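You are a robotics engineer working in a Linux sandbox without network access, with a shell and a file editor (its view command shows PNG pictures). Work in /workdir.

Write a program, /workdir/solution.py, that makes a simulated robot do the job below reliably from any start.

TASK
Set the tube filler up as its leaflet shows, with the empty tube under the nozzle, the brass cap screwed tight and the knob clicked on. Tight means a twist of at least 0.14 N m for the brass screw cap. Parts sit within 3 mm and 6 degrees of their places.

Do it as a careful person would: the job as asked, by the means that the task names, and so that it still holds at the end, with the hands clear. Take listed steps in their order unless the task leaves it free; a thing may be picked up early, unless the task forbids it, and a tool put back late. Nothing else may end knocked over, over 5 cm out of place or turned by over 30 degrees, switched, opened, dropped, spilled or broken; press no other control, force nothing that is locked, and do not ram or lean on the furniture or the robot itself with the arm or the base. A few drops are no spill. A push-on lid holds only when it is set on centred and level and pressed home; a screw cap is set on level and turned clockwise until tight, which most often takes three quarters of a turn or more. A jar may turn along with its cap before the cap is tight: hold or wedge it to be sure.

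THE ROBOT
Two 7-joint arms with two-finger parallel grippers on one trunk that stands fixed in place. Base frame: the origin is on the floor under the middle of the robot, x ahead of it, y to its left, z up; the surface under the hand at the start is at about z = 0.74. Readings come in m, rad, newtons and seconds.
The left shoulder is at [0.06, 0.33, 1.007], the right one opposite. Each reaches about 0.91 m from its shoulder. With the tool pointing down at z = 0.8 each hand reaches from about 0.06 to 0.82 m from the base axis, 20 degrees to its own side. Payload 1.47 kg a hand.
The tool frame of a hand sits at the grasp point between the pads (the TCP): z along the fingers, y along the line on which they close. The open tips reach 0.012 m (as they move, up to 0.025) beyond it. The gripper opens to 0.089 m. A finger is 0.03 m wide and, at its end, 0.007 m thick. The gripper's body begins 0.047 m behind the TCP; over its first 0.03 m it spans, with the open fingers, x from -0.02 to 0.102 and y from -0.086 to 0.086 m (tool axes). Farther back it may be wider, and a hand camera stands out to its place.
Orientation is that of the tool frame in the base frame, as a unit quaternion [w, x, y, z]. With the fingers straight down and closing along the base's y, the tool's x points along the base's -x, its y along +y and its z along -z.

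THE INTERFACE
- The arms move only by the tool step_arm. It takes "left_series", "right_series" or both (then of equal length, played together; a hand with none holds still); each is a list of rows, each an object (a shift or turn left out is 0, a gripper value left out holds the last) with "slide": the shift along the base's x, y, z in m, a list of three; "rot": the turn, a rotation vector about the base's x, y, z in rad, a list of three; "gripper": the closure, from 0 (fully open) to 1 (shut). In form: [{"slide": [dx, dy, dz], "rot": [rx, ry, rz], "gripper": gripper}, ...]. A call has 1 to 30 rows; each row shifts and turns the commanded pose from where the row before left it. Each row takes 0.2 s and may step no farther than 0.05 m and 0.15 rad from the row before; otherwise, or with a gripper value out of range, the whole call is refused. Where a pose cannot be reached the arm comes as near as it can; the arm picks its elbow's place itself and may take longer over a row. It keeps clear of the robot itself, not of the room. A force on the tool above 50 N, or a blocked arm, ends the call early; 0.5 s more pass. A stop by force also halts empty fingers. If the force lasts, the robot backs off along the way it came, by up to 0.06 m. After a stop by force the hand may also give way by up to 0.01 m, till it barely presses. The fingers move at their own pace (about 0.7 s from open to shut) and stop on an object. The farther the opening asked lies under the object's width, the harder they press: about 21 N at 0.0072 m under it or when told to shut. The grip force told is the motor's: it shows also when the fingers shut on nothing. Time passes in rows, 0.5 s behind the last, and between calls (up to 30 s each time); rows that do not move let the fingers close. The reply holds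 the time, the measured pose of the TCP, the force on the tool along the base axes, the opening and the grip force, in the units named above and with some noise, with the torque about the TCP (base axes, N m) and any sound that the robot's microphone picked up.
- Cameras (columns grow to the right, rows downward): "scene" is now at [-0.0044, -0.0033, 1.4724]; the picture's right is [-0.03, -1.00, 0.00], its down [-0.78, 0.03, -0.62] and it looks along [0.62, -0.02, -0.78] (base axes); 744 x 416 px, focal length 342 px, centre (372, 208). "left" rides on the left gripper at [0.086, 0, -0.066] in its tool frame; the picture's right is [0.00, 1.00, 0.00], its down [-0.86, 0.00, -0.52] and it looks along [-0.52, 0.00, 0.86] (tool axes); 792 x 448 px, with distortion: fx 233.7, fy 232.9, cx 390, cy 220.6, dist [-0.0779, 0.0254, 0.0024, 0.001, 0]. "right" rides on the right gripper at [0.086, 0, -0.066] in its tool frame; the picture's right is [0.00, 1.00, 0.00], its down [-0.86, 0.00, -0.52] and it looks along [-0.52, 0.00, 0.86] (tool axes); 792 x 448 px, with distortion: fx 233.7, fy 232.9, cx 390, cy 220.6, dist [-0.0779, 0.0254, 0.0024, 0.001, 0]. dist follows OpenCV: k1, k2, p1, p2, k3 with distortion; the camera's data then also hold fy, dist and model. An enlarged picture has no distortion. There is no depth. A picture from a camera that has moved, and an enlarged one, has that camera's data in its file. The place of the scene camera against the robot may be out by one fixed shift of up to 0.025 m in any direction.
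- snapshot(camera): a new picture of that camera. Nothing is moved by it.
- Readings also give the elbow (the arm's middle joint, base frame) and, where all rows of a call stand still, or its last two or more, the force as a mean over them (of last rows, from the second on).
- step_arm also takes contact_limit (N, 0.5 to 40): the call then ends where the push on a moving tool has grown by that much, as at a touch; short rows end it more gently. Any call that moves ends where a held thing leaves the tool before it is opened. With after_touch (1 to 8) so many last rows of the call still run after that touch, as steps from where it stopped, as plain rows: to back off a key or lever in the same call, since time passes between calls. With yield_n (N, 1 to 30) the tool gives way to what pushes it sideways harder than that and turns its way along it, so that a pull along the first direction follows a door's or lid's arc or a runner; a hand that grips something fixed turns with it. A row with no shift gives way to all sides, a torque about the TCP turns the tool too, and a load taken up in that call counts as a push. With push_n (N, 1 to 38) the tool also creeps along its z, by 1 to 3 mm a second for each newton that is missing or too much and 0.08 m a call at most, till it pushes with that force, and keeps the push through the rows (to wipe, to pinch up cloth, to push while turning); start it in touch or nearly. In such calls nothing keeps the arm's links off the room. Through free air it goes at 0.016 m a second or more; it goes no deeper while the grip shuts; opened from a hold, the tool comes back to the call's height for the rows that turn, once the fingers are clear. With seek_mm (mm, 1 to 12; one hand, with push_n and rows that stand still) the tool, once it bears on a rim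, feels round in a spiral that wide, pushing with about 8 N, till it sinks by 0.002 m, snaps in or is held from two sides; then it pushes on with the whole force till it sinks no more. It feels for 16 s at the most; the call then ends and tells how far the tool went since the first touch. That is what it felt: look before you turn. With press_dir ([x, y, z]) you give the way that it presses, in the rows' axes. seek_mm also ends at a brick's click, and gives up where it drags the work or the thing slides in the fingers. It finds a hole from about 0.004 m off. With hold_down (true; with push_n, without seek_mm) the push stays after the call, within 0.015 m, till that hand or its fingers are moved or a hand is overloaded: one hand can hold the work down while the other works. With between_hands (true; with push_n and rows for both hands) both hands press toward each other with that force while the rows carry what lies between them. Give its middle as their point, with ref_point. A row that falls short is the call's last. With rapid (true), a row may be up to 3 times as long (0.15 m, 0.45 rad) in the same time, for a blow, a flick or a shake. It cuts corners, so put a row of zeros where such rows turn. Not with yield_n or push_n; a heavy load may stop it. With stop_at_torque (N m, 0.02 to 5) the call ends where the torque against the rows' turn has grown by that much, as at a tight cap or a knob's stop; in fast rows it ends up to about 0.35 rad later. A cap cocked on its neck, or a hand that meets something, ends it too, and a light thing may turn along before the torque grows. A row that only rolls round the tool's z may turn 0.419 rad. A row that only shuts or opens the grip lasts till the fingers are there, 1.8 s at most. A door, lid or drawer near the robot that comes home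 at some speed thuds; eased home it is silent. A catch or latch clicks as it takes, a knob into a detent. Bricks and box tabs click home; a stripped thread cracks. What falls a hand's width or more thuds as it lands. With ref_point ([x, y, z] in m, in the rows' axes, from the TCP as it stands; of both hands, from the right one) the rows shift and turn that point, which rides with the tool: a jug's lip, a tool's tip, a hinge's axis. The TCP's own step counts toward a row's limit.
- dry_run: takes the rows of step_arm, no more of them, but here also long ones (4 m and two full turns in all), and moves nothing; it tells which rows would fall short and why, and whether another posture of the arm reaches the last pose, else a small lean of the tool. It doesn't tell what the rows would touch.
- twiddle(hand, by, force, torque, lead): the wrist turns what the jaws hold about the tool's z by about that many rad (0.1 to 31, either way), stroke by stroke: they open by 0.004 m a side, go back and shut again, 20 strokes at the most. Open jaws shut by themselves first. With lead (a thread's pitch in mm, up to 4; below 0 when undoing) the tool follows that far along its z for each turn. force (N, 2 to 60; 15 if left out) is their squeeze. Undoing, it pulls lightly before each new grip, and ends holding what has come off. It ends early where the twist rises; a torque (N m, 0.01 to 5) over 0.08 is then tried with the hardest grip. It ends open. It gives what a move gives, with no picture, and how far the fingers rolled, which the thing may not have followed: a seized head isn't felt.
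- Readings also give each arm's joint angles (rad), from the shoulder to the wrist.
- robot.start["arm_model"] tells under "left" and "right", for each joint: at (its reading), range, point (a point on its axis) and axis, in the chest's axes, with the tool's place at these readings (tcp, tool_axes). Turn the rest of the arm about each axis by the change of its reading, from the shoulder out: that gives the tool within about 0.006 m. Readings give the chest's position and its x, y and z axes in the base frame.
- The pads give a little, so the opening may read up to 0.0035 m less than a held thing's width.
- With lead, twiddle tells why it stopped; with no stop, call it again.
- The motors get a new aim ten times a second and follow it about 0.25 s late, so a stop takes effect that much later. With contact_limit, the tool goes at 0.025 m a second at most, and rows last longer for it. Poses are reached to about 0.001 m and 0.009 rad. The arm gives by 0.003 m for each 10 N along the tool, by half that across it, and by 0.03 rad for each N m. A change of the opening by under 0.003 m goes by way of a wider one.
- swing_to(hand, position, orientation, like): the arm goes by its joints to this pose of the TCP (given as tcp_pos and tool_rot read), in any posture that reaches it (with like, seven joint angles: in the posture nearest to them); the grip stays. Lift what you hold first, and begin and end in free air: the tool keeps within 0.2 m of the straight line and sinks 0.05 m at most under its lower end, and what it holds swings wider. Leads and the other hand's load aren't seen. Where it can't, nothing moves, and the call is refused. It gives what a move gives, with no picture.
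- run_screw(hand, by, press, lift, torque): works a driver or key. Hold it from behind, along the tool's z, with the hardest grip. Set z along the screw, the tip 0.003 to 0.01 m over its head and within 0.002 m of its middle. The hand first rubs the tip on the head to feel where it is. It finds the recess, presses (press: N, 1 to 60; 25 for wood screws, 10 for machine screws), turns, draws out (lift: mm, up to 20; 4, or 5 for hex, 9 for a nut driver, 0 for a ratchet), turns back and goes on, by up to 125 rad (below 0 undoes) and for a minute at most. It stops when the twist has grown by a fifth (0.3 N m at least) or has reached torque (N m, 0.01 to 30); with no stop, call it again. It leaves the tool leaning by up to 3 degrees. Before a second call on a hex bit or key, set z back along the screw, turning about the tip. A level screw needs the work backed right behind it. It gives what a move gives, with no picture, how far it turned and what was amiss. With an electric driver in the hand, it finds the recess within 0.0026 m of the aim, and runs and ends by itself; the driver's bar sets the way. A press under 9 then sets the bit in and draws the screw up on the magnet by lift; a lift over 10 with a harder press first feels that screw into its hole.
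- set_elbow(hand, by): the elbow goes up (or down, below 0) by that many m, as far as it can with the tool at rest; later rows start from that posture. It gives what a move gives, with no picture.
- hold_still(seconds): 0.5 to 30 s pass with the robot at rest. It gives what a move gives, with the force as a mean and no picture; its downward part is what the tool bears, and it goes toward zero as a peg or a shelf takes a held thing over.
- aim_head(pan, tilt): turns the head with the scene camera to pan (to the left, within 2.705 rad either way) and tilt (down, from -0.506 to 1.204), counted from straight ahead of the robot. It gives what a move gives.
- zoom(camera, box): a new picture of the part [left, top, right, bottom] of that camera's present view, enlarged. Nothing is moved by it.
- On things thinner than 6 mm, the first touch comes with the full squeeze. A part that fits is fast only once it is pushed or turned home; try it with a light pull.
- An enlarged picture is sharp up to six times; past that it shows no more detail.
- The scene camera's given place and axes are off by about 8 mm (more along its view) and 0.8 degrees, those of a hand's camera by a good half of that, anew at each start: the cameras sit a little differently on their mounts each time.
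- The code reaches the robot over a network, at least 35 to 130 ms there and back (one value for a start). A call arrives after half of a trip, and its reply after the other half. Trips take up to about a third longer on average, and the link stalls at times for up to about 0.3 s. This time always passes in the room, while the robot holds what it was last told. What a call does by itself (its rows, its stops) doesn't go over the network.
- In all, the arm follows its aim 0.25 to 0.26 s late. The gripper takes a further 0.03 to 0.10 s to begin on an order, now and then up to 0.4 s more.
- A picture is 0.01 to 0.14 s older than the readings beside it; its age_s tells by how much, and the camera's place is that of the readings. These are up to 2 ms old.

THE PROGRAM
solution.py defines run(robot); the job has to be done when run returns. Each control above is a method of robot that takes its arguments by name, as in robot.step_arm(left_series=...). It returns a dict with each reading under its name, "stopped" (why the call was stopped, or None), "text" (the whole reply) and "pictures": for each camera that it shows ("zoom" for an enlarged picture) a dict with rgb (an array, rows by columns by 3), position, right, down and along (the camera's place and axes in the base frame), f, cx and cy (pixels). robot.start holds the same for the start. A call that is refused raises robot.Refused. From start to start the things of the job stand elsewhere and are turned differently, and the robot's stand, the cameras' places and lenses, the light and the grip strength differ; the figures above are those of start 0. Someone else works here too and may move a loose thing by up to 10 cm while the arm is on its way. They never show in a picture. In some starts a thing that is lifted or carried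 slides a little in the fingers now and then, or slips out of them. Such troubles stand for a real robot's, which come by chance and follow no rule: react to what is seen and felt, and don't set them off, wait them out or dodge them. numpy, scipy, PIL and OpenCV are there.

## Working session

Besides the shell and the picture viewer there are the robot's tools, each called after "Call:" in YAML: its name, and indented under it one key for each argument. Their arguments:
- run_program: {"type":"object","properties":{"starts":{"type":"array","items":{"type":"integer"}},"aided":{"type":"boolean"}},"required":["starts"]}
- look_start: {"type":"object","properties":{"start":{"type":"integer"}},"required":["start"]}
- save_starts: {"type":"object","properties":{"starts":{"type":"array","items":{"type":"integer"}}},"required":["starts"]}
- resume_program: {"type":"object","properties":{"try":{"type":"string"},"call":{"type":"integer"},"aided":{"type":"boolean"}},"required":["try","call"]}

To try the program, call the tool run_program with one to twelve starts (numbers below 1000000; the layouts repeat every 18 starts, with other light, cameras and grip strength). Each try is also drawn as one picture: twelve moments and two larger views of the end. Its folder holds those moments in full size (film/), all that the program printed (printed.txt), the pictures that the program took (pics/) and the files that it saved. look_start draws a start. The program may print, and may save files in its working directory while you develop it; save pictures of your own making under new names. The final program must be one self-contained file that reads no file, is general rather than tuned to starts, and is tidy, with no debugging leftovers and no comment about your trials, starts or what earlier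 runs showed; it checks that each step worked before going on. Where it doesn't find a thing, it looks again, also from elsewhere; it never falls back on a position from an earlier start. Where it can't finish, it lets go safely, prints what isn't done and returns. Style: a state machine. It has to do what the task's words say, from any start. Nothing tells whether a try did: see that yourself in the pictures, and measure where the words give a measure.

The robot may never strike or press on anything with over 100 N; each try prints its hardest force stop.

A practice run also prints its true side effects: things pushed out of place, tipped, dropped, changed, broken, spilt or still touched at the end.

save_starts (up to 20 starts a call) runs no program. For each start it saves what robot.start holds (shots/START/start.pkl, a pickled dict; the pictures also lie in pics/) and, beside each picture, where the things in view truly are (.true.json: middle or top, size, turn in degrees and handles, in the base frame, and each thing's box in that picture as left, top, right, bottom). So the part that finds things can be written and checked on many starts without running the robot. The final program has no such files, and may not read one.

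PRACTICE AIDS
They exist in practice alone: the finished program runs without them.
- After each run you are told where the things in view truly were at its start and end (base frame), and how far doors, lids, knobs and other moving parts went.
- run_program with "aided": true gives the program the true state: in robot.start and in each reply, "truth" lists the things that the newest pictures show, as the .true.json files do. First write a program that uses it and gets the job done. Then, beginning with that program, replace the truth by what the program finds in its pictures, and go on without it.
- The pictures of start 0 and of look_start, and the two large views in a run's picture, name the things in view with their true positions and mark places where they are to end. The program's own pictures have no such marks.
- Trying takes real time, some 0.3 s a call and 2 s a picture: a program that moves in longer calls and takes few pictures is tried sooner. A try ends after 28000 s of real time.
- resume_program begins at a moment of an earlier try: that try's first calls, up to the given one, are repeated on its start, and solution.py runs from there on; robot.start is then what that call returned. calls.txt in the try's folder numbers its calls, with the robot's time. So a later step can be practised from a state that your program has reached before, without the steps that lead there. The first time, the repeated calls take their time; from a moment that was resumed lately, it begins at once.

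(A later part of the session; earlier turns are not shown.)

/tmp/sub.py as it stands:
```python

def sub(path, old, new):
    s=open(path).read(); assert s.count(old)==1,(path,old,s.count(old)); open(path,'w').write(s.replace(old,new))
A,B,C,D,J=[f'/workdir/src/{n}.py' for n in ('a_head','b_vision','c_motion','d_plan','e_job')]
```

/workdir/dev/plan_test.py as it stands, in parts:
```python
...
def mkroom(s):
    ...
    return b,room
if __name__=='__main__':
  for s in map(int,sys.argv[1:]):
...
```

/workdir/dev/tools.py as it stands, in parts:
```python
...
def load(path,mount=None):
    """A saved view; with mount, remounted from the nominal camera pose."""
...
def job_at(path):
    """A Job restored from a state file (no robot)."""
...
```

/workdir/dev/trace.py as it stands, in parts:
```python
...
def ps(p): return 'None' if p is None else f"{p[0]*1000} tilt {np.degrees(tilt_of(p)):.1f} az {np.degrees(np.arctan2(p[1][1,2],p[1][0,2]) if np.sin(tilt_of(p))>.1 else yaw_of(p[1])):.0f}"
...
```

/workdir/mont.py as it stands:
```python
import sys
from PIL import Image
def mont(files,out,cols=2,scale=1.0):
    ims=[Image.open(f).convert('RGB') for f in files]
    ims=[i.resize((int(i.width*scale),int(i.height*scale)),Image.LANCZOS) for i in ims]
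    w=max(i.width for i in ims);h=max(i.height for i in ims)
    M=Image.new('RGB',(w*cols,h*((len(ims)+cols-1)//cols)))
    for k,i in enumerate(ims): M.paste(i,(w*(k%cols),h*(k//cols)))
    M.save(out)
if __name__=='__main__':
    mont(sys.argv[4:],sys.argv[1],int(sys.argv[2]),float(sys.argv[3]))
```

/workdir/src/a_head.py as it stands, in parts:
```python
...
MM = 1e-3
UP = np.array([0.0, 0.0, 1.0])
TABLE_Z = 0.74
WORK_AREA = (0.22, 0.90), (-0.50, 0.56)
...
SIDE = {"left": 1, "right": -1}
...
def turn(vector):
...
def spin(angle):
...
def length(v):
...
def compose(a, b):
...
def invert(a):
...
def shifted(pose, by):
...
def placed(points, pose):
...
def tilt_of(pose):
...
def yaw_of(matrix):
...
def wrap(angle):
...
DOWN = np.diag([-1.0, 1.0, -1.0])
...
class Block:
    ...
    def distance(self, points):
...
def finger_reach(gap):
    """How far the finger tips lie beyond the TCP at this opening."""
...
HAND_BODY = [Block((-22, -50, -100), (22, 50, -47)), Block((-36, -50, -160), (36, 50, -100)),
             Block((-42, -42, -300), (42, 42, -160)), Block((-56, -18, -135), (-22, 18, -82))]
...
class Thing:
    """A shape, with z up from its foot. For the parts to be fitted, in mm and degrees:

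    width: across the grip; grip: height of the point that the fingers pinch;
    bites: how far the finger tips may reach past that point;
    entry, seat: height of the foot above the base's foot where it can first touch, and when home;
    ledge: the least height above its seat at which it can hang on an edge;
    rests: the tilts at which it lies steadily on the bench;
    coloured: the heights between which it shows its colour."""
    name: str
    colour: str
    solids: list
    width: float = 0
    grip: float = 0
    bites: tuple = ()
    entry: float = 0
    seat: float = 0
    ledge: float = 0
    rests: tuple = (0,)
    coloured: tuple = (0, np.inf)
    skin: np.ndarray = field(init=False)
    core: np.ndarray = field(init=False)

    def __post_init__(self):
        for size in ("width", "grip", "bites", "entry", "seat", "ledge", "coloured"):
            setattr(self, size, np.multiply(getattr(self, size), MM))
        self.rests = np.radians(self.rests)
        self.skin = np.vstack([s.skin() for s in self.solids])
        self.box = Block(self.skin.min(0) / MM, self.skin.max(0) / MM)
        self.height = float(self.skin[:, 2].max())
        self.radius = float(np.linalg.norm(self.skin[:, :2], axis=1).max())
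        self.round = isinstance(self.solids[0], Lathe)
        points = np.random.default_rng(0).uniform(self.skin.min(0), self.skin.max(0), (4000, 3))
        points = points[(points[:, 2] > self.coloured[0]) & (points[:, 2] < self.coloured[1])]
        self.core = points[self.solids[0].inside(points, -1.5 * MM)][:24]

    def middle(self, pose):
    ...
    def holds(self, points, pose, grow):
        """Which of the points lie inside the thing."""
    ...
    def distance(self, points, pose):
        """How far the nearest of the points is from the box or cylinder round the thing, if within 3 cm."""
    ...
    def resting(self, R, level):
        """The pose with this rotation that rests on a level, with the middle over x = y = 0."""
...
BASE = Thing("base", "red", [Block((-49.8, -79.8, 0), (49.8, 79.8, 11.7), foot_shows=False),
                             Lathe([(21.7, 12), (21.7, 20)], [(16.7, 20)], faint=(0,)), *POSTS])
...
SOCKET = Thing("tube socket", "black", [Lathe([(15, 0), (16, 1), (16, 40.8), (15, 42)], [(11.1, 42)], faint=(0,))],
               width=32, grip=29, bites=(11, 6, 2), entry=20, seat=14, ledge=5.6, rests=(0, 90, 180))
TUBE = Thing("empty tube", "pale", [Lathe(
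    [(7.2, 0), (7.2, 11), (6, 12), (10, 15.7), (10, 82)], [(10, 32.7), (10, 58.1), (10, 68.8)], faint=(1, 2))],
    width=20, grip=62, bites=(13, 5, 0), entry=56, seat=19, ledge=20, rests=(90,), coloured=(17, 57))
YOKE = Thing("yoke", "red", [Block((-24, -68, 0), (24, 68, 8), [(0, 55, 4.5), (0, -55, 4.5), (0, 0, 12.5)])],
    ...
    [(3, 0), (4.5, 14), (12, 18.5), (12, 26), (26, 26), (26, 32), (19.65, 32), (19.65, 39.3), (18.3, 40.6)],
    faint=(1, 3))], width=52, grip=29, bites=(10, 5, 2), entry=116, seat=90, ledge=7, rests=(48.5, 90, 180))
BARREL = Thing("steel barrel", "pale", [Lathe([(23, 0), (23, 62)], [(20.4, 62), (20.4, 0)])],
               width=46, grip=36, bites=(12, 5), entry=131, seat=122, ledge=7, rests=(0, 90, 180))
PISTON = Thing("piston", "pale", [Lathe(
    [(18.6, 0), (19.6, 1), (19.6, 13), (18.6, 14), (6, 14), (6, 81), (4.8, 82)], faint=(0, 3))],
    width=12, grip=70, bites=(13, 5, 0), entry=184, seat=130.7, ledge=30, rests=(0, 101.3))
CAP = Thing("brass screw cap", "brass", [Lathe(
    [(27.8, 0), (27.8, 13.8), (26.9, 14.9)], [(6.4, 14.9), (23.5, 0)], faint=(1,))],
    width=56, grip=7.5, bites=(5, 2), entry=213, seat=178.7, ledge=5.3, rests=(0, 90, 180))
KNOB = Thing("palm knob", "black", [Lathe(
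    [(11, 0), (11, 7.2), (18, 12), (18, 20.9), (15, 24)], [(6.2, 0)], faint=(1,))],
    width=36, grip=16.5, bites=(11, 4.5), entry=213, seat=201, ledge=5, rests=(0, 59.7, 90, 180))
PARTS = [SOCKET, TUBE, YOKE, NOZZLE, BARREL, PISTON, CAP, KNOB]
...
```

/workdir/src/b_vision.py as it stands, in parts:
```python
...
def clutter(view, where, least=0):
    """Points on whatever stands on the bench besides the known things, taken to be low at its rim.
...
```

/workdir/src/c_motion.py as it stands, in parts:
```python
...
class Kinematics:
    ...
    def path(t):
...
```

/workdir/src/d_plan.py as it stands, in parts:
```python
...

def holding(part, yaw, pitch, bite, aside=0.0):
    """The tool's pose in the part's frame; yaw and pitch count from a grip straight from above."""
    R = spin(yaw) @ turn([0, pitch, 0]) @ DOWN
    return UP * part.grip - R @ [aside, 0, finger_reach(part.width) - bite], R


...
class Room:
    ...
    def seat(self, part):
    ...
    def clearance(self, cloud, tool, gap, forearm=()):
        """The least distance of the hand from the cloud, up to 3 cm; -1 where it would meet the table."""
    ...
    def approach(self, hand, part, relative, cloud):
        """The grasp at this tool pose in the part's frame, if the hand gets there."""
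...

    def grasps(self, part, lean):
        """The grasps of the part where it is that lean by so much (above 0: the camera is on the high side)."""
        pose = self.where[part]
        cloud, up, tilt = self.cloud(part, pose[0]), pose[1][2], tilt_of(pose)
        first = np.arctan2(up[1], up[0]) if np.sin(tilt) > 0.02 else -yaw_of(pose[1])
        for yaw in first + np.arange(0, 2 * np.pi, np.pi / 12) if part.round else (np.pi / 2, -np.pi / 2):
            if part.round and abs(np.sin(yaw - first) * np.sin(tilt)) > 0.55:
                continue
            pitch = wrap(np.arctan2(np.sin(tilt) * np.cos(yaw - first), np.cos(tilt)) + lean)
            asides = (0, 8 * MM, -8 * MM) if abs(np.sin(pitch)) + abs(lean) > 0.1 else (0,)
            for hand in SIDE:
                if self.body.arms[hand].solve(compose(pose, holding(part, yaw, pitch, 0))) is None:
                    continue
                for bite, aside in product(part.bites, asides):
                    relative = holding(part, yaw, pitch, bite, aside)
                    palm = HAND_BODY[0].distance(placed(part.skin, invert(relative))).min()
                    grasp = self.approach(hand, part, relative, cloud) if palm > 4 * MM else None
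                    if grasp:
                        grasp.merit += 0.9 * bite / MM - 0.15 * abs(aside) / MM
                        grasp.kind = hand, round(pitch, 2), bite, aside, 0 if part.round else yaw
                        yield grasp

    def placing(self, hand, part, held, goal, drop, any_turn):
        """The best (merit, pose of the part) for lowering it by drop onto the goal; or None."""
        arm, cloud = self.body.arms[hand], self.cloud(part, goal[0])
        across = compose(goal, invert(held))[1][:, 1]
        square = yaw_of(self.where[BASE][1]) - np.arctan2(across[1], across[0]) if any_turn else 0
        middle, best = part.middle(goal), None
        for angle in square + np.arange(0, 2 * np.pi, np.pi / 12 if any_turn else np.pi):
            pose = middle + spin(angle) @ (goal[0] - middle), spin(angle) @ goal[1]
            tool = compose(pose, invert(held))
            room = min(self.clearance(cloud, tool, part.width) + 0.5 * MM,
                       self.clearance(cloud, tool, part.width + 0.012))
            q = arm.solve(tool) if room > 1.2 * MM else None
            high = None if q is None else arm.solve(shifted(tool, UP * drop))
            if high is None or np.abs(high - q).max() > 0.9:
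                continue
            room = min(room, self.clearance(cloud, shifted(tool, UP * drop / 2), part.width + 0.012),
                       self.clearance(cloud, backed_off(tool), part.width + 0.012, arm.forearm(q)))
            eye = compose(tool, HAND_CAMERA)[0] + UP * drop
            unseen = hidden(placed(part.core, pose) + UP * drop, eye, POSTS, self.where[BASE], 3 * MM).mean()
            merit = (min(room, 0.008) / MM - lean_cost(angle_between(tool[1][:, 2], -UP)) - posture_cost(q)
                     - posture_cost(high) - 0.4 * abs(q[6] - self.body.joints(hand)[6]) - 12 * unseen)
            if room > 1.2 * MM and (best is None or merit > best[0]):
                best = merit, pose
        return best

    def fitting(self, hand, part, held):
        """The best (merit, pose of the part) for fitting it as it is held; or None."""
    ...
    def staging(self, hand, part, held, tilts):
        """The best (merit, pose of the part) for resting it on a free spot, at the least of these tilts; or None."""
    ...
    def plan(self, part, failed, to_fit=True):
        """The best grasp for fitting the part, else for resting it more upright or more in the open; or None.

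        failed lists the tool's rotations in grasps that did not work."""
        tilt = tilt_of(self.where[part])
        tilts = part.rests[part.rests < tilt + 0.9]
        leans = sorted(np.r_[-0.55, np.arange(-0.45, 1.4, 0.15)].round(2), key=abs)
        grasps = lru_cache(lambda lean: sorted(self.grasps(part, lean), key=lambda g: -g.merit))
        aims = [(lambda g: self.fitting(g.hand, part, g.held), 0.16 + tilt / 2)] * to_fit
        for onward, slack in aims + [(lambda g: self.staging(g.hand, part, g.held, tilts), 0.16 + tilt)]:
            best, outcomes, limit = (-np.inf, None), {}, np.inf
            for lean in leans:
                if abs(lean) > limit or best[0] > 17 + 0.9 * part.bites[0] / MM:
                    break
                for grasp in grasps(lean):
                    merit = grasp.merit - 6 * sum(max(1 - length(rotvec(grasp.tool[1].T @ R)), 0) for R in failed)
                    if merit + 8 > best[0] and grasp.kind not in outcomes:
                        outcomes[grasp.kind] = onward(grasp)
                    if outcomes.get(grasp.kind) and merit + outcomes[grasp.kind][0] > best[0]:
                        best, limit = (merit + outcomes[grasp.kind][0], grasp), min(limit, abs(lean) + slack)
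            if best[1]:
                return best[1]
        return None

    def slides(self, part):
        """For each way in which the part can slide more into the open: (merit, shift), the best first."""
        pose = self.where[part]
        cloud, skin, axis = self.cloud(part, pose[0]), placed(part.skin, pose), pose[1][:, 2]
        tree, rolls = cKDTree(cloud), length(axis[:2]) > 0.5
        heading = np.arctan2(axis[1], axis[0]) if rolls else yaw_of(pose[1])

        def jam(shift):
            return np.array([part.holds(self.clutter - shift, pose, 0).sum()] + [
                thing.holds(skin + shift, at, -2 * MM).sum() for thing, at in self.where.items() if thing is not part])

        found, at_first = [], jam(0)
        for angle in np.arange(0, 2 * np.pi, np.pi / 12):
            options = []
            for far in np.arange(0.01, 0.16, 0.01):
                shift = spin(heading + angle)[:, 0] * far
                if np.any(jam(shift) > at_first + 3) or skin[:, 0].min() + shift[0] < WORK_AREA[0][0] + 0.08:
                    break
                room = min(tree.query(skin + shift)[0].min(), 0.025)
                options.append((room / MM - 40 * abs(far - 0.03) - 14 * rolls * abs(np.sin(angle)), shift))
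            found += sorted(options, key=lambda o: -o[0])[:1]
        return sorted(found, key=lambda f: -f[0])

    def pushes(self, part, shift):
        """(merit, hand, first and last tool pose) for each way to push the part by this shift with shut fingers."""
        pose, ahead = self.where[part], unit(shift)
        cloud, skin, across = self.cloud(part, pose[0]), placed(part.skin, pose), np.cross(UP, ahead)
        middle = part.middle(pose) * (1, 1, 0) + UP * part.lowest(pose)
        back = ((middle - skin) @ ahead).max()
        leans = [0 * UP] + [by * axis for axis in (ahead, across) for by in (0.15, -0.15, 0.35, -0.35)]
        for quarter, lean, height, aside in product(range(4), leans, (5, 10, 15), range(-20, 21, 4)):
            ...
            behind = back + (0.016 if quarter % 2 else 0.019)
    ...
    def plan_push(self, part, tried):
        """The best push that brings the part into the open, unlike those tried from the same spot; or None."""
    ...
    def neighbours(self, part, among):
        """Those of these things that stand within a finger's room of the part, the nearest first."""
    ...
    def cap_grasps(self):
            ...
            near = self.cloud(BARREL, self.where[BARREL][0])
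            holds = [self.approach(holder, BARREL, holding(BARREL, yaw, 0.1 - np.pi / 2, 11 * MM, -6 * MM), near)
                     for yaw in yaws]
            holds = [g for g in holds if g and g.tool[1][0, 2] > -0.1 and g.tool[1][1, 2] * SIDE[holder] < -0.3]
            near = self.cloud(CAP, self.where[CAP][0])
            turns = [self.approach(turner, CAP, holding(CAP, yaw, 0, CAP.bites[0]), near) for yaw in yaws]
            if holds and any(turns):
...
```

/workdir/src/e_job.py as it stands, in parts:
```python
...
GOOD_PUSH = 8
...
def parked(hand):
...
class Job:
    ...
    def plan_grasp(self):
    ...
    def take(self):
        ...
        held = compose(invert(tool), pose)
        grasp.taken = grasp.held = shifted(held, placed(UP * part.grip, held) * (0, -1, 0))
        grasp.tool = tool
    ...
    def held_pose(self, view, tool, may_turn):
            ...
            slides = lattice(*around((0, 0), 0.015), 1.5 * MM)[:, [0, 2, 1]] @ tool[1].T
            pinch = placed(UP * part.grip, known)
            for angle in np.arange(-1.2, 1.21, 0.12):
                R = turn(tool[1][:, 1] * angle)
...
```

```bash
cd /workdir; grep -v '^      #' runs/025_start34/log.txt | cut -c1-250 | sed -n '/DROP empty/,$p' | head -60; ls runs/025_start34/*.jpg | tail -24 | tr '\n' ' '; cat /tmp/pt.py
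```

```text
   DROP empty tube [486.88 166.21 803.91] tilt 19.9 az 39
== recover empty tube #182 t=415.0 cpu=94
== choose empty tube #186 t=423.9 cpu=94
== survey empty tube #186 t=423.9 cpu=94
== look_for empty tube #187 t=423.9 cpu=94
   changes [array([528., 179.,   0.])]
   matches v033 [('[522.95 143.42 762.  ] tilt 90.0 az 86', 0.37), ('[527.59 146.45 750.  ] tilt 90.0 az 82', 0.36), ('[511.33 144.41 762.  ] tilt 90.0 az 73', 0.3), ('[483.69 139.72 740.  ] tilt 0.0 az 0', 0.29)]
== study empty tube #188 t=423.9 cpu=98
   recognise ['v034', 'v035'] [0.54, 0.58] [532.38 146.62 750.  ] tilt 90.0 az 86 believed [522.95 143.42 762.  ] tilt 90.0 az 86
== plan_grasp empty tube #198 t=445.1 cpu=154
== make_room empty tube #198 t=445.1 cpu=156
   push ('left', array([534.92, 244.67, 770.1 ]), array([533.86, 228.7 , 770.1 ]), array([-0.67, -9.98,  0.  ]), array([ 0.,  0., -1.]), np.float64(8.9))
== push_free empty tube #198 t=445.1 cpu=166
== study empty tube #208 t=499.3 cpu=166
   recognise ['v036', 'v037'] [0.53, 0.57] [532.63 133.93 750.  ] tilt 90.0 az 87 believed [531.79 137.78 750.  ] tilt 90.0 az 86
== plan_grasp empty tube #219 t=520.0 cpu=229
== make_room empty tube #219 t=520.0 cpu=232
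   push ('left', array([562.35, 121.95, 780.1 ]), array([553.48, 164.02, 780.1 ]), array([-2.06,  9.79,  0.  ]), array([ 0.,  0., -1.]), np.float64(-0.7))
== push_free empty tube #219 t=520.0 cpu=241
!! TROUBLE something is in the way behind the empty tube
== recover empty tube #225 t=562.7 cpu=241
== choose empty tube #229 t=573.1 cpu=241
== survey empty tube #229 t=573.1 cpu=241
== study empty tube #230 t=573.1 cpu=241
   recognise ['v039', 'v040'] [0.56, 0.57] [532.66 133.97 750.  ] tilt 90.0 az 87 believed [532.63 133.93 750.  ] tilt 90.0 az 87
== plan_grasp empty tube #242 t=598.8 cpu=306
== make_room empty tube #242 t=598.8 cpu=308
   push ('left', array([569.65, 163.48, 770.1 ]), array([548.75, 170.36, 770.1 ]), array([-9.5 ,  3.13,  0.  ]), array([ 0.,  0., -1.]), np.float64(-5.9))
== push_free empty tube #242 t=598.8 cpu=329
== study empty tube #252 t=649.9 cpu=329
   recognise ['v041', 'v042'] [0.54, 0.5] [519.26 135.14 750.  ] tilt 90.0 az 86 believed [524.04 136.8  750.  ] tilt 90.0 az 87
== plan_grasp empty tube #262 t=668.4 cpu=390
== make_room empty tube #262 t=668.4 cpu=393
   push ('left', array([504.66, 121.35, 780.1 ]), array([524.07, 150.47, 780.1 ]), array([11.09, 16.64,  0.  ]), array([ 0.,  0., -1.]), np.float64(-3.3))
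== push_free empty tube #262 t=668.4 cpu=399
!! TROUBLE something is in the way behind the empty tube
== recover empty tube #268 t=708.5 cpu=399
== choose empty tube #272 t=718.8 cpu=399
== survey empty tube #272 t=718.8 cpu=399
== study empty tube #273 t=718.8 cpu=399
   recognise ['v044', 'v045'] [0.54, 0.52] [518.94 135.33 750.  ] tilt 90.0 az 86 believed [519.26 135.14 750.  ] tilt 90.0 az 86
== plan_grasp empty tube #283 t=740.4 cpu=459
== make_room empty tube #283 t=740.4 cpu=462
   push ('left', array([504.32, 121.56, 780.1 ]), array([523.78, 150.65, 780.1 ]), array([11.12, 16.62,  0.  ]), array([ 0.,  0., -1.]), np.float64(-15.8))
== push_free empty tube #283 t=740.4 cpu=470
!! TROUBLE something is in the way behind the empty tube
== recover empty tube #289 t=782.5 cpu=470
== choose empty tube #295 t=797.5 cpu=470
== survey empty tube #295 t=797.5 cpu=470
== study empty tube #296 t=797.5 cpu=471
   recognise ['v047', 'v048'] [0.53, 0.61] [519.02 135.29 750.  ] tilt 90.0 az 86 believed [518.94 135.33 750.  ] tilt 90.0 az 86
== plan_grasp empty tube #308 t=821.8 cpu=526
== make_room empty tube #308 t=821.8 cpu=529
   push ('left', array([504.41, 121.52, 780.1 ]), array([523.85, 150.62, 780.1 ]), array([11.11, 16.63,  0.  ]), array([ 0.,  0., -1.]), np.float64(-27.7))
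== push_free empty tube #308 t=821.8 cpu=536
!! TROUBLE something is in the way behind the empty tube
== recover empty tube #314 t=866.2 cpu=536
== choose empty tube #319 t=880.5 cpu=536
== survey empty tube #319 t=880.5 cpu=536
== study empty tube #320 t=880.5 cpu=537
runs/025_start34/v028_release_socket.jpg runs/025_start34/v029_survey_tube.jpg runs/025_start34/v030_examine_tube.jpg runs/025_start34/v031_take_tube.jpg runs/025_start34/v032_survey_tube.jpg runs/025_start34/v033_look_for_tube.jpg runs/025_start34/v034_study_tube.jpg runs/025_start34/v035_study_tube.jpg runs/025_start34/v036_study_tube.jpg runs/025_start34/v037_study_tube.jpg runs/025_start34/v038_survey_tube.jpg runs/025_start34/v039_study_tube.jpg runs/025_start34/v040_study_tube.jpg runs/025_start34/v041_study_tube.jpg runs/025_start34/v042_study_tube.jpg runs/025_start34/v043_survey_tube.jpg runs/025_start34/v044_study_tube.jpg runs/025_start34/v045_study_tube.jpg runs/025_start34/v046_survey_tube.jpg runs/025_start34/v047_study_tube.jpg runs/025_start34/v048_study_tube.jpg runs/025_start34/v049_survey_tube.jpg runs/025_start34/v050_study_tube.jpg runs/025_start34/v051_study_tube.jpg from dev.tools import *
imgs=[]
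for f in ['runs/020_start27/state_0157_plan_grasp.pkl',sorted(glob.glob('runs/020_start28/state_*plan_grasp.pkl'))[-1],'runs/020_start30/state_0167_plan_grasp.pkl']:
    j=job_at(f); r=j.room; p=j.part; print(f,ps(r.where[p]))
    v=load(sorted(glob.glob(os.path.dirname(f)+'/v*survey*.pkl'))[-1]); b=clutter(v,r.where,2500); print(len(r.clutter),len(b))
    r.clutter = b[np.linalg.norm(b - p.middle(r.where[p]), axis=1) > 0.06]
    t=time.time(); push=r.plan_push(p,[]); print(time.time()-t,push.merit,[n.name for n in r.neighbours(p,PARTS)],r.plan(YOKE,[],False))
    h,a,b,s=push.hand,push.first,push.last,push.shift; print(h,a[0]*1000,b[0]*1000,s*1000,'lean',a[1][:,2],'x',a[1][:,0]); imgs.append(topdown(j,[(a,0),(b,0)],s,half=.3))
    r.where[p]=shifted(r.where[p],s); g=r.plan(p,[]); print('then grasp',g and (g.hand,g.kind,g.merit))
sheet(imgs,2)
```

```bash
cd /workdir; python3 mont.py /tmp/m.png 2 1 runs/025_start34/v03[4-7]*.jpg runs/025_start34/v04[12]*.jpg; grep -A12 '== push_free empty tube #219' runs/025_start34/log.txt | cut -c1-260
```

```text
== push_free empty tube #219 t=520.0 cpu=241
      #220 551.4 step_arm l n1  [537.9 178.2 829.5] F [0.2, 0.8, 0.2] gap 0.0 22.9 q [ 0.9  2.1 -0.5  0.8 -0.2] 
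      #221 553.0 step_arm l n5  [537.3 176.8 910.2] F [-0.1, -0.7, -0.2] gap 0.0 22.5 q [ 1.   2.  -0.3  1.  -0.3] 
      #222 555.9 step_arm l n12  [562.5 122.2 910.1] F [0.5, 0.2, 0.0] gap 0.0 23.1 q [ 0.8  1.8 -0.3  1.1  0.8] 
      #223 556.9 step_arm l n2  [561.4 122.2 852.2] F [-0.6, -0.2, -0.1] gap 0.0 22.1 q [ 0.7  1.9 -0.4  0.9  0.9] 
      #224 560.2 step_arm l n14 {'contact_limit': 4} [562.8 122.2 804.8] F [-0.4, -0.6, -0.6] gap 0.0 22.8 q [ 0.7  1.9 -0.5  0.8  0.9] 
      #225 562.7 step_arm l n9 {'contact_limit': 4} [561.6 122.1 782.2] F [0.3, 0.5, 0.4] gap 0.0 22.6 q [ 0.6  1.9 -0.5  0.8  0.9] ['stopped in row 9 (left hand): the force on the tool changed by as much as was asked; the c']
!! TROUBLE something is in the way behind the empty tube
== recover empty tube #225 t=562.7 cpu=241
      #226 563.7 step_arm l n1  [561.8 122.1 783. ] F [0.0, 0.8, 2.7] gap 0.0117 0.0 q [ 0.6  1.9 -0.5  0.8  0.9] 
      #227 566.0 step_arm l n9  [562.  122.5 852.7] F [-0.2, 0.0, -0.2] gap 0.0122 0.1 q [ 0.7  1.9 -0.4  0.9  0.9] 
      #228 568.2 step_arm l n8  [ 561.2  121.6 1020.5] F [0.3, 0.1, -0.2] gap 0.0122 0.1 q [ 0.8  1.6 -0.2  1.3  0.8] 
      #229 573.1 step_arm l n22  [ 281.   520.5 1018.9] F [-0.3, -0.4, -0.2] gap 0.0122 0.0 q [-0.1  2.5 -0.   1.3 -2.2] 
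```

View /tmp/m.png

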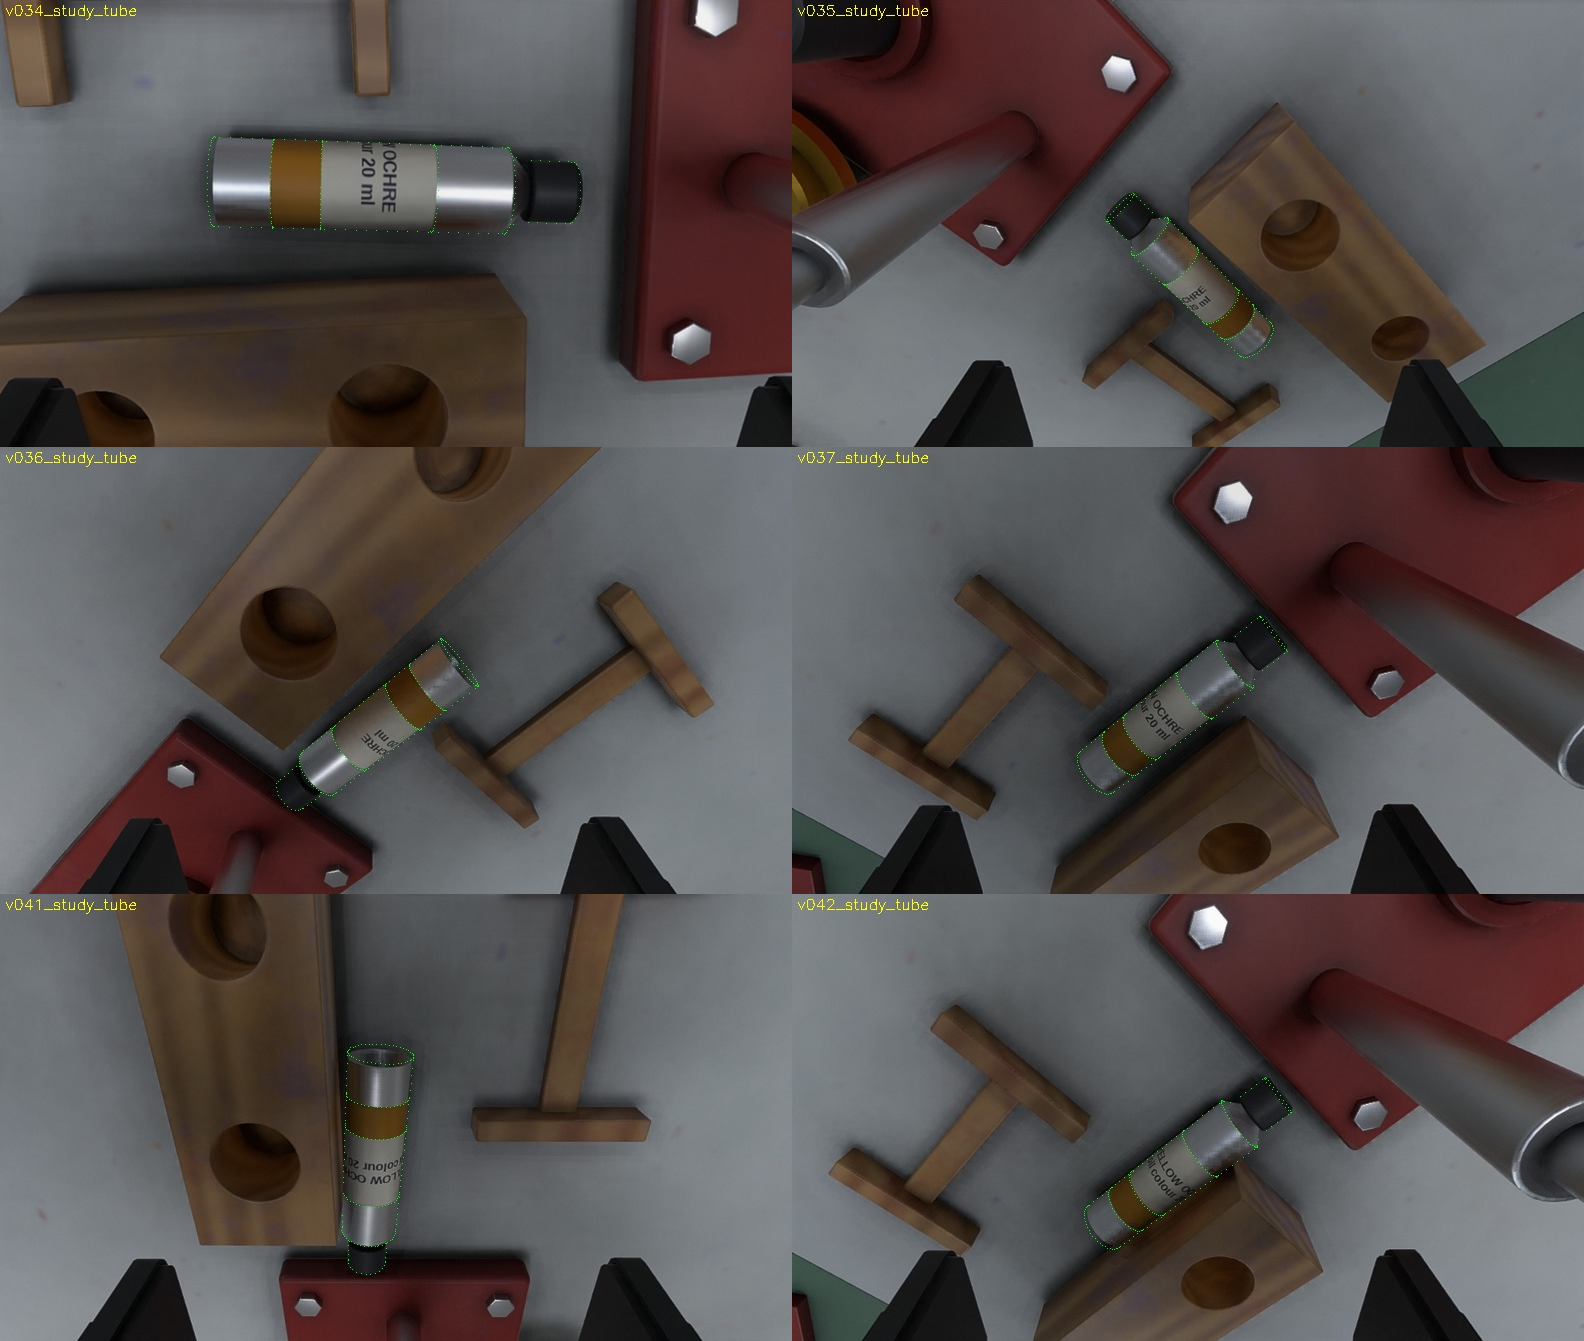

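```bash
cd /workdir; cat > dev/slot_test.py <<'E'
from dev.plan_test import *
from dev.way_test_lib import *
def free(room,part,pose):
    sk=placed(part.skin,pose)
    return not any(t.holds(sk,at,0).any() or part.holds(placed(t.skin,at),pose,0).any() for t,at in room.where.items() if t is not part)
def sample(name,seed):
    part=BY[name]; rng=np.random.default_rng([seed,PARTS.index(part)]); b,room=mkroom(seed%18)
    for p in PARTS[:PARTS.index(part)]: room.where[p]=room.seat(p)
    a,c=room.where[part][0],room.where[BASE][0]
    for h in SIDE: quiet(b,h,parked(h),.08)
    while True:
        tilt=rng.choice([t for t in part.rests if np.sin(t)>.1] or [0]); yaw=rng.uniform(0,2*np.pi)
        if rng.random()<.5: yaw=np.round(yaw/(np.pi/2))*np.pi/2+rng.normal(0,.03)
        xy=(a+(c-a)*rng.uniform(.1,1)+rng.normal(0,.045,3))*(1,1,0)
        pose=shifted(part.resting(spin(yaw)@turn([0,tilt,0]),TABLE_Z),xy)
        if not free(room,part,pose): continue
        d=spin(yaw+np.pi/2)[:,0]*.002
        for k in range(int(rng.uniform(0,40))):
            if not free(room,part,shifted(pose,d)): break
            pose=shifted(pose,d)
        room.where[part]=pose; return b,room,part
def solve(room,part,verbose=False):
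    tried=[]; steps=[]
    for k in range(4):
        g=room.plan(part,[])
        if g: return steps+['G%.0f'%g.merit],tried
        push=room.plan_push(part,tried)
        if not push or push.merit<GOOD_PUSH:
            n=next((p for p in room.neighbours(part,PARTS[PARTS.index(part)+1:]) if room.plan(p,[],to_fit=False)),None)
            if n: del room.where[n]; steps.append('aside '+n.name[-4:]); continue
        if not push: return steps+['STUCK'],tried
        tried.append(push); steps.append('%s%.0f/%.0fmm'%('roll' if getattr(push,'rolls',0) else 'push',push.merit,length(push.shift)*1000)); room.where[part]=shifted(room.where[part],push.shift)
    return steps+['FAIL'],tried
if __name__=='__main__':
    name=sys.argv[1]
    for seed in (range(int(sys.argv[2]),int(sys.argv[3])) if len(sys.argv)==4 else map(int,sys.argv[3:])):
        b,room,part=sample(name,seed); p=room.where[part]; rel=(part.middle(p)-room.where[BASE][0])*1000; t=time.time()
        steps,_=solve(room,part); print(name[-6:],seed,rel[:2].round(),'az',ps(p).split('az')[1],steps,'t%.0f'%(time.time()-t),flush=True)
E
cat > dev/way_test_lib.py <<'E'
from dev.tools import *
def quiet(b,hand,tool,gap):
    x,y,z,w=Rotation.from_matrix(tool[1]).as_quat(); r=b.readings=dict(b.readings)
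    r[hand+'_tcp_pos']=tool[0]; r[hand+'_tool_rot']=[w,x,y,z]; r[hand+'_finger_gap']=gap; r[hand+'_joint angles']=b.arms[hand].solve(tool)
E
export PYTHONPATH=$PYTHONPATH:/workdir OMP_NUM_THREADS=1; (timeout 550 python3 dev/slot_test.py 'empty tube' 0 25 > /tmp/w1.txt 2>&1 & timeout 550 python3 dev/slot_test.py 'tube socket' 0 25 > /tmp/w2.txt 2>&1; wait); cat /tmp/w1.txt /tmp/w2.txt
```

```text
y tube 0 [-81. 170.] az  -86 ['push21/130mm', 'G1'] t15
y tube 1 [-151.   85.] az  89 ['G-4'] t3
y tube 2 [ 13. 165.] az  -96 ['push13/130mm', 'G-2'] t5
y tube 3 [39. 95.] az  6 ['aside yoke', 'G1'] t11
y tube 4 [-40.  99.] az  -7 ['push17/100mm', 'G7'] t7
y tube 5 [-30.  92.] az  179 ['aside knob', 'push20/100mm', 'G-0'] t17
y tube 6 [-79. 215.] az  -89 ['push25/80mm', 'G1'] t10
y tube 7 [ 12. 155.] az  -91 ['push11/150mm', 'G2'] t7
y tube 8 [-137.   84.] az  142 ['G-7'] t2
y tube 9 [-78. 220.] az  -89 ['push24/80mm', 'G0'] t10
y tube 10 [ 4. 91.] az  -180 ['push18/140mm', 'G4'] t9
y tube 11 [-108.  306.] az  -0 ['G4'] t1
y tube 12 [-79. 173.] az  -91 ['push23/130mm', 'G1'] t12
y tube 13 [-78. 114.] az  -91 ['G5'] t11
y tube 14 [-102.  208.] az  94 ['G-11'] t3
y tube 15 [-98.  70.] az  2 ['push18/90mm', 'G3'] t9
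y tube 16 [ -6. 136.] az  99 ['aside yoke', 'push1/10mm', 'push-8/10mm', 'push-2/10mm', 'FAIL'] t37
y tube 17 [-62. -43.] az  -91 ['push12/70mm', 'G-16'] t23
y tube 18 [-83. 160.] az  -84 ['push22/130mm', 'G1'] t18
y tube 19 [-119.  150.] az  -89 ['G-3'] t4
y tube 20 [-86. 123.] az  -62 ['push22/80mm', 'G1'] t11
y tube 21 [-151.  120.] az  89 ['G6'] t3
y tube 22 [-87. 210.] az  -89 ['push26/90mm', 'G-0'] t12
y tube 23 [  9. 167.] az  -91 ['push20/150mm', 'G-4'] t7
y tube 24 [ 12. 146.] az  -89 ['push4/150mm', 'G6'] t16
socket 0 [160. 101.] az  -89 ['G-5'] t3
socket 1 [-167.   98.] az  -176 ['G3'] t5
socket 2 [195. -32.] az  89 ['G-14'] t1
socket 3 [-139.  295.] az  0 ['G10'] t2
socket 4 [  39. -127.] az  178 ['push27/50mm', 'G4'] t14
socket 5 [-107. -148.] az  178 ['G5'] t3
socket 6 [ 99. 103.] az  119 ['G-6'] t2
socket 7 [-187.   25.] az  90 ['G10'] t6
socket 8 [100.  62.] az  90 ['G4'] t4
socket 9 [107.  35.] az  -93 ['G6'] t3
socket 10 [87. 86.] az  81 ['G-14'] t16
socket 11 [148. -20.] az  92 ['G-5'] t3
socket 12 [ 94. 257.] az  90 ['G-4'] t3
socket 13 [201. 139.] az  -80 ['G23'] t35
socket 14 [-67.  38.] az  -92 ['G-1'] t3
socket 15 [138. -25.] az  0 ['G24'] t40
socket 16 [177.   2.] az  -178 ['push24/30mm', 'G8'] t12
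socket 17 [-88.  76.] az  166 ['G-4'] t2
socket 18 [251. -42.] az  -128 ['G-3'] t1
socket 19 [-154.   80.] az  151 ['G4'] t5
socket 20 [ 67. -66.] az  92 ['G-12'] t3
socket 21 [103.  80.] az  -79 ['G24'] t35
socket 22 [ 65. -86.] az  88 ['G7'] t14
socket 23 [-162.  -28.] az  -110 ['G4'] t4
socket 24 [135.  78.] az  -89 ['G9'] t3
```

```bash
cd /workdir; grep -n 'part.grip\|\.grip\b' src/*.py | grep -v 'body.grip\|def grip'; cat > /tmp/ed4.py <<'E'
exec(open('/tmp/sub.py').read())
sub(A,'''    width: across the grip; grip: height of the point that the fingers pinch;
''','''    width: across the grip; grips: heights of the points that the fingers may pinch, the best first;
''')
sub(A,'''    grip: float = 0
''','''    grips: tuple = ()
''')
sub(A,'("width", "grip", "bites"','("width", "grips", "bites"')
for old,new in (('grip=29, bites=(11','grips=(29,), bites=(11'),('grip=62,','grips=(62, 74, 45, 27),'),('grip=4,','grips=(4,),'),('grip=29, bites=(10','grips=(29,), bites=(10'),
                ('grip=36,','grips=(36, 50, 14),'),('grip=70,','grips=(70, 45),'),('grip=7.5,','grips=(7.5,),'),('grip=16.5,','grips=(16.5,),')):
    sub(A,old,new)
sub(A,'grips=(29,), bites=(11','grips=(29, 12), bites=(11')
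sub(D,'''def holding(part, yaw, pitch, bite, aside=0.0):
    """The tool's pose in the part's frame; yaw and pitch count from a grip straight from above."""
    R = spin(yaw) @ turn([0, pitch, 0]) @ DOWN
    return UP * part.grip - R @ [aside, 0, finger_reach(part.width) - bite], R
''','''def holding(part, yaw, pitch, grip, bite, aside=0.0):
    """The tool's pose in the part's frame; yaw and pitch count from a grip straight from above."""
    R = spin(yaw) @ turn([0, pitch, 0]) @ DOWN
    return UP * grip - R @ [aside, 0, finger_reach(part.width) - bite], R


def bearings(part, pose, lean):
    """The (yaw, pitch) of the grips that lean by so much (above 0: the camera is on the high side)."""
    up, tilt = pose[1][2], tilt_of(pose)
    first = np.arctan2(up[1], up[0]) if np.sin(tilt) > 0.02 else -yaw_of(pose[1])
    for yaw in first + np.arange(0, 2 * np.pi, np.pi / 12) if part.round else (np.pi / 2, -np.pi / 2):
        if not part.round or abs(np.sin(yaw - first) * np.sin(tilt)) < 0.55:
            yield yaw, wrap(np.arctan2(np.sin(tilt) * np.cos(yaw - first), np.cos(tilt)) + lean)
''')
s=open(D).read(); a=s.index('    def grasps(self'); b=s.index('    def placing(')
s=s[:a]+'''    def grasps(self, part, lean, grips):
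        """The grasps of the part where it is that lean by so much, at these heights on it."""
        pose = self.where[part]
        cloud = self.cloud(part, pose[0])
        for (yaw, pitch), hand, grip in product(bearings(part, pose, lean), SIDE, grips):
            if self.body.arms[hand].solve(compose(pose, holding(part, yaw, pitch, grip, 0))) is None:
                continue
            asides = (0, 8 * MM, -8 * MM) if abs(np.sin(pitch)) + abs(lean) > 0.1 else (0,)
            for bite, aside in product(part.bites, asides):
                relative = holding(part, yaw, pitch, grip, bite, aside)
                palm = HAND_BODY[0].distance(placed(part.skin, invert(relative))).min()
                grasp = self.approach(hand, part, relative, cloud) if palm > 4 * MM else None
                if grasp:
                    grasp.merit += 0.9 * bite / MM - 0.15 * abs(aside) / MM
                    grasp.kind = hand, round(pitch, 2), grip, bite, aside, 0 if part.round else yaw
                    yield grasp

'''+s[b:]
open(D,'w').write(s)
sub(D,'''        grasps = lru_cache(lambda lean: sorted(self.grasps(part, lean), key=lambda g: -g.merit))
        aims = [(lambda g: self.fitting(g.hand, part, g.held), 0.16 + tilt / 2)] * to_fit
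        for onward, slack in aims + [(lambda g: self.staging(g.hand, part, g.held, tilts), 0.16 + tilt)]:
''','''        grasps = lru_cache(lambda lean, grips: sorted(self.grasps(part, lean, grips), key=lambda g: -g.merit))
        usual, others = tuple(part.grips[:1]), tuple(part.grips[1:])
        aims = [(lambda g: self.fitting(g.hand, part, g.held), usual, 0.16 + tilt / 2)] * to_fit + [
            (lambda g: self.staging(g.hand, part, g.held, tilts), grips, 0.16 + tilt) for grips in (usual, others)]
        for onward, grips, slack in aims:
''')
sub(D,'for grasp in grasps(lean):','for grasp in grasps(lean, grips):')
sub(D,'holding(BARREL, yaw, 0.1 - np.pi / 2, 11 * MM, -6 * MM), near)\n                     for yaw in yaws]','holding(BARREL, yaw, 0.1 - np.pi / 2, 30 * MM, 11 * MM), near)\n                     for yaw in yaws]')
sub(D,'holding(CAP, yaw, 0, CAP.bites[0])','holding(CAP, yaw, 0, CAP.grips[0], CAP.bites[0])')
s=open(D).read(); a=s.index('    def slides(self'); b=s.index('    def pushes(')
s=s[:a]+'''    def finger_room(self, part, pose, cloud):
        """The most room that the hand has round the part at this pose, coming from about straight above."""
        return max(self.clearance(cloud, compose(pose, holding(part, yaw, pitch, grip, part.bites[-1])),
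                                  part.width + 0.009)
                   for lean in (0, 0.6) for yaw, pitch in list(bearings(part, pose, lean))[::2]
                   for grip in part.grips[::2])

    def slides(self, part):
        """For each way in which the part can slide more into the open: (merit, shift), the best first."""
        pose = self.where[part]
        cloud, skin, axis = self.cloud(part, pose[0]), placed(part.skin, pose), pose[1][:, 2]
        tree, rolls = cKDTree(cloud), length(axis[:2]) > 0.5
        heading = np.arctan2(axis[1], axis[0]) if rolls else yaw_of(pose[1])
        along_walls = yaw_of(self.where[BASE][1]) - heading + np.arange(4) * np.pi / 2

        def jam(shift):
            return np.array([part.holds(self.clutter - shift, pose, 0).sum()] + [
                thing.holds(skin + shift, at, -2 * MM).sum() for thing, at in self.where.items() if thing is not part])

        def openness(shift):
            near = cloud[np.linalg.norm(cloud - pose[0] - shift, axis=1) < 0.25]
            return (1.5 * np.clip(self.finger_room(part, shifted(pose, shift), near), -0.004, 0.012)
                    + 0.3 * min(tree.query(skin + shift)[0].min(), 0.025)) / MM

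        found, jammed, open_now = [], jam(0), openness(0)
        for angle in np.r_[np.arange(0, 2 * np.pi, np.pi / 12), along_walls]:
            options = []
            for far in (0.005, 0.01, 0.015, *np.arange(0.02, 0.16, 0.01)):
                shift = spin(heading + angle)[:, 0] * far
                if np.any(jam(shift) > jammed + 3) or skin[:, 0].min() + shift[0] < WORK_AREA[0][0] + 0.08:
                    break
                gain = openness(shift) - max(open_now, 0)
                options.append((gain - 40 * abs(far - 0.03) - 14 * rolls * abs(np.sin(angle)), shift))
                if gain > 25:
                    break
            found += sorted(options, key=lambda o: -o[0])[:1]
        return sorted(found, key=lambda f: -f[0])

'''+s[b:]
open(D,'w').write(s)
sub(D,'for by in (0.15, -0.15, 0.35, -0.35)]','for by in (0.15, -0.15, 0.35, -0.35, 0.55, -0.55)]')
sub(J,'''        grasp.taken = grasp.held = shifted(held, placed(UP * part.grip, held) * (0, -1, 0))''','''        grasp.taken = grasp.held = shifted(held, pinched(part, held) * (0, -1, 0))''')
sub(J,'''            pinch = placed(UP * part.grip, known)
''','''            pinch = placed(pinched(part, grasp.held), tool)
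''')
sub(D,'''def bearings(''','''def pinched(part, held):
    """The point of a held part that lies between the finger tips, in the tool frame."""
    points = placed(part.grips[:, None] * UP, held)
    return min(points, key=lambda point: length(point - UP * (finger_reach(part.width) - 6 * MM)))


def bearings(''')
E
python3 /tmp/ed4.py; export PYTHONPATH=$PYTHONPATH:/workdir OMP_NUM_THREADS=1; (timeout 550 python3 dev/slot_test.py 'empty tube' 0 14 > /tmp/w1.txt 2>&1 & timeout 550 python3 dev/slot_test.py 'empty tube' 14 28 > /tmp/w2.txt 2>&1; wait); cat /tmp/w1.txt /tmp/w2.txt
```

```text
src/d_plan.py:33:    return UP * part.grip - R @ [aside, 0, finger_reach(part.width) - bite], R
src/e_job.py:233:        grasp.taken = grasp.held = shifted(held, placed(UP * part.grip, held) * (0, -1, 0))
src/e_job.py:628:            pinch = placed(UP * part.grip, known)
y tube 0 [-81. 170.] az  -86 ['push22/130mm', 'G1'] t31
y tube 1 [-151.   85.] az  89 ['G-4'] t4
y tube 2 [ 13. 165.] az  -96 ['push17/150mm', 'G1'] t13
y tube 3 [39. 95.] az  6 ['aside yoke', 'G1'] t36
y tube 4 [-40.  99.] az  -7 ['G-3'] t6
y tube 5 [-30.  92.] az  179 ['aside knob', 'push20/100mm', 'G-0'] t35
y tube 6 [-79. 215.] az  -89 ['push25/80mm', 'G1'] t23
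y tube 7 [ 12. 155.] az  -91 ['push18/160mm', 'G2'] t12
y tube 8 [-137.   84.] az  142 ['G-7'] t2
y tube 9 [-78. 220.] az  -89 ['push25/80mm', 'G0'] t23
y tube 10 [ 4. 91.] az  -180 ['push19/140mm', 'G4'] t22
y tube 11 [-108.  306.] az  -0 ['G4'] t1
y tube 12 [-79. 173.] az  -91 ['push24/120mm', 'G1'] t27
y tube 13 [-78. 114.] az  -91 ['G5'] t11
y tube 14 [-102.  208.] az  94 ['G-11'] t3
y tube 15 [-98.  70.] az  2 ['G-2'] t6
y tube 16 [ -6. 136.] az  99 ['aside yoke', 'push-5/90mm', 'G-4'] t58
y tube 17 [-62. -43.] az  -91 ['G1'] t13
y tube 18 [-83. 160.] az  -84 ['push22/130mm', 'G1'] t44
y tube 19 [-119.  150.] az  -89 ['G-3'] t4
y tube 20 [-86. 123.] az  -62 ['G-4'] t7
y tube 21 [-151.  120.] az  89 ['G6'] t3
y tube 22 [-87. 210.] az  -89 ['push27/90mm', 'G-0'] t30
y tube 23 [  9. 167.] az  -91 ['push20/150mm', 'G-4'] t16
y tube 24 [ 12. 146.] az  -89 ['push16/160mm', 'G2'] t13
y tube 25 [-140.  182.] az  12 ['G7'] t2
y tube 26 [-12. 145.] az  89 ['push15/150mm', 'G-4'] t11
y tube 27 [-19.  92.] az  -180 ['push15/160mm', 'G4'] t12
```

```bash
cd /workdir; cat > /tmp/pt2.py <<'E'
from dev.slot_test import *
fs=sorted(glob.glob('runs/025_start34/state_*plan_grasp.pkl')); fs=[f for f in fs if int(f.split('_')[2])>=198][:4]+['runs/020_start27/state_0157_plan_grasp.pkl',sorted(glob.glob('runs/020_start28/state_*plan_grasp.pkl'))[-1],'runs/020_start30/state_0167_plan_grasp.pkl']
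for f in fs[int(sys.argv[1])::2]:
    j=job_at(f); r=j.room; p=j.part
    for h in SIDE: quiet(j.body,h,parked(h),.08)
    v=load(sorted(glob.glob(os.path.dirname(f)+'/v*survey*.pkl'))[-1]); b=clutter(v,r.where,2500)
    r.clutter = b[np.linalg.norm(b - p.middle(r.where[p]), axis=1) > 0.06]
    print(f,ps(r.where[p])); t=time.time(); steps,tried=solve(r,p); print('   ',steps,round(time.time()-t),flush=True)
    for push in tried: print('      ',push.first[0]*1000,push.shift*1000,push.first[1][:,2],push.first[1][:,0])
E
export PYTHONPATH=$PYTHONPATH:/workdir OMP_NUM_THREADS=1; (timeout 550 python3 /tmp/pt2.py 0 > /tmp/w1.txt 2>&1 & timeout 550 python3 /tmp/pt2.py 1 > /tmp/w2.txt 2>&1; wait); cat /tmp/w1.txt /tmp/w2.txt
```

```text
runs/025_start34/state_0198_plan_grasp.pkl [532.4 146.6 750. ] tilt 90.0 az 86
    ['G-3'] 6
runs/025_start34/state_0242_plan_grasp.pkl [532.7 134.  750. ] tilt 90.0 az 87
    ['push-0/5mm', 'push-16/15mm', 'STUCK'] 101
       [538.169 231.812 770.1  ] [-0.281 -4.992  0.   ] [ 0.  0. -1.] [ 0.998 -0.056  0.   ]
       [563.603 168.281 770.1  ] [-14.976   0.843   0.   ] [ 0.  0. -1.] [ 0.998 -0.056  0.   ]
runs/020_start27/state_0157_plan_grasp.pkl [549.7 146.4 750. ] tilt 90.0 az -95
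    ['push18/160mm', 'G-4'] 15
       [541.316  45.735 780.1  ] [ 13.298 159.446   0.   ] [ 0.  0. -1.] [0.083 0.997 0.   ]
runs/020_start30/state_0167_plan_grasp.pkl [517.3  55.2 750. ] tilt 90.0 az 81
    ['push24/100mm', 'G-4'] 17
       [528.312  35.069 770.1  ] [-0.892 99.996  0.   ] [ 0.  0. -1.] [-0.009  1.     0.   ]
runs/025_start34/state_0219_plan_grasp.pkl [532.6 133.9 750. ] tilt 90.0 az 87
    ['push-0/5mm', 'push-16/15mm', 'push-31/20mm', 'G6'] 120
       [537.931 231.782 770.1  ] [-0.271 -4.993  0.   ] [ 0.  0. -1.] [ 0.999 -0.054  0.   ]
       [563.5   168.305 770.1  ] [-14.978   0.812   0.   ] [ 0.  0. -1.] [ 0.999 -0.054  0.   ]
       [479.569 141.81  773.578] [19.57   4.124  0.   ] [ 0.336  0.071 -0.939] [0.919 0.194 0.343]
runs/025_start34/state_0262_plan_grasp.pkl [519.3 135.1 750. ] tilt 90.0 az 86
    ['push-5/5mm', 'push-21/5mm', 'push-17/5mm', 'STUCK'] 90
       [533.731 235.414 770.1  ] [-0.321 -4.99   0.   ] [ 0.  0. -1.] [0.064 0.998 0.   ]
       [560.329 128.783 780.1  ] [-2.217  4.482  0.   ] [ 0.  0. -1.] [0.896 0.443 0.   ]
       [531.193 234.907 770.1  ] [-0.321 -4.99   0.   ] [ 0.  0. -1.] [0.064 0.998 0.   ]
runs/020_start28/state_0543_plan_grasp.pkl [517.5  51.2 750. ] tilt 90.0 az -8
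    ['aside yoke', 'G-0'] 16
```

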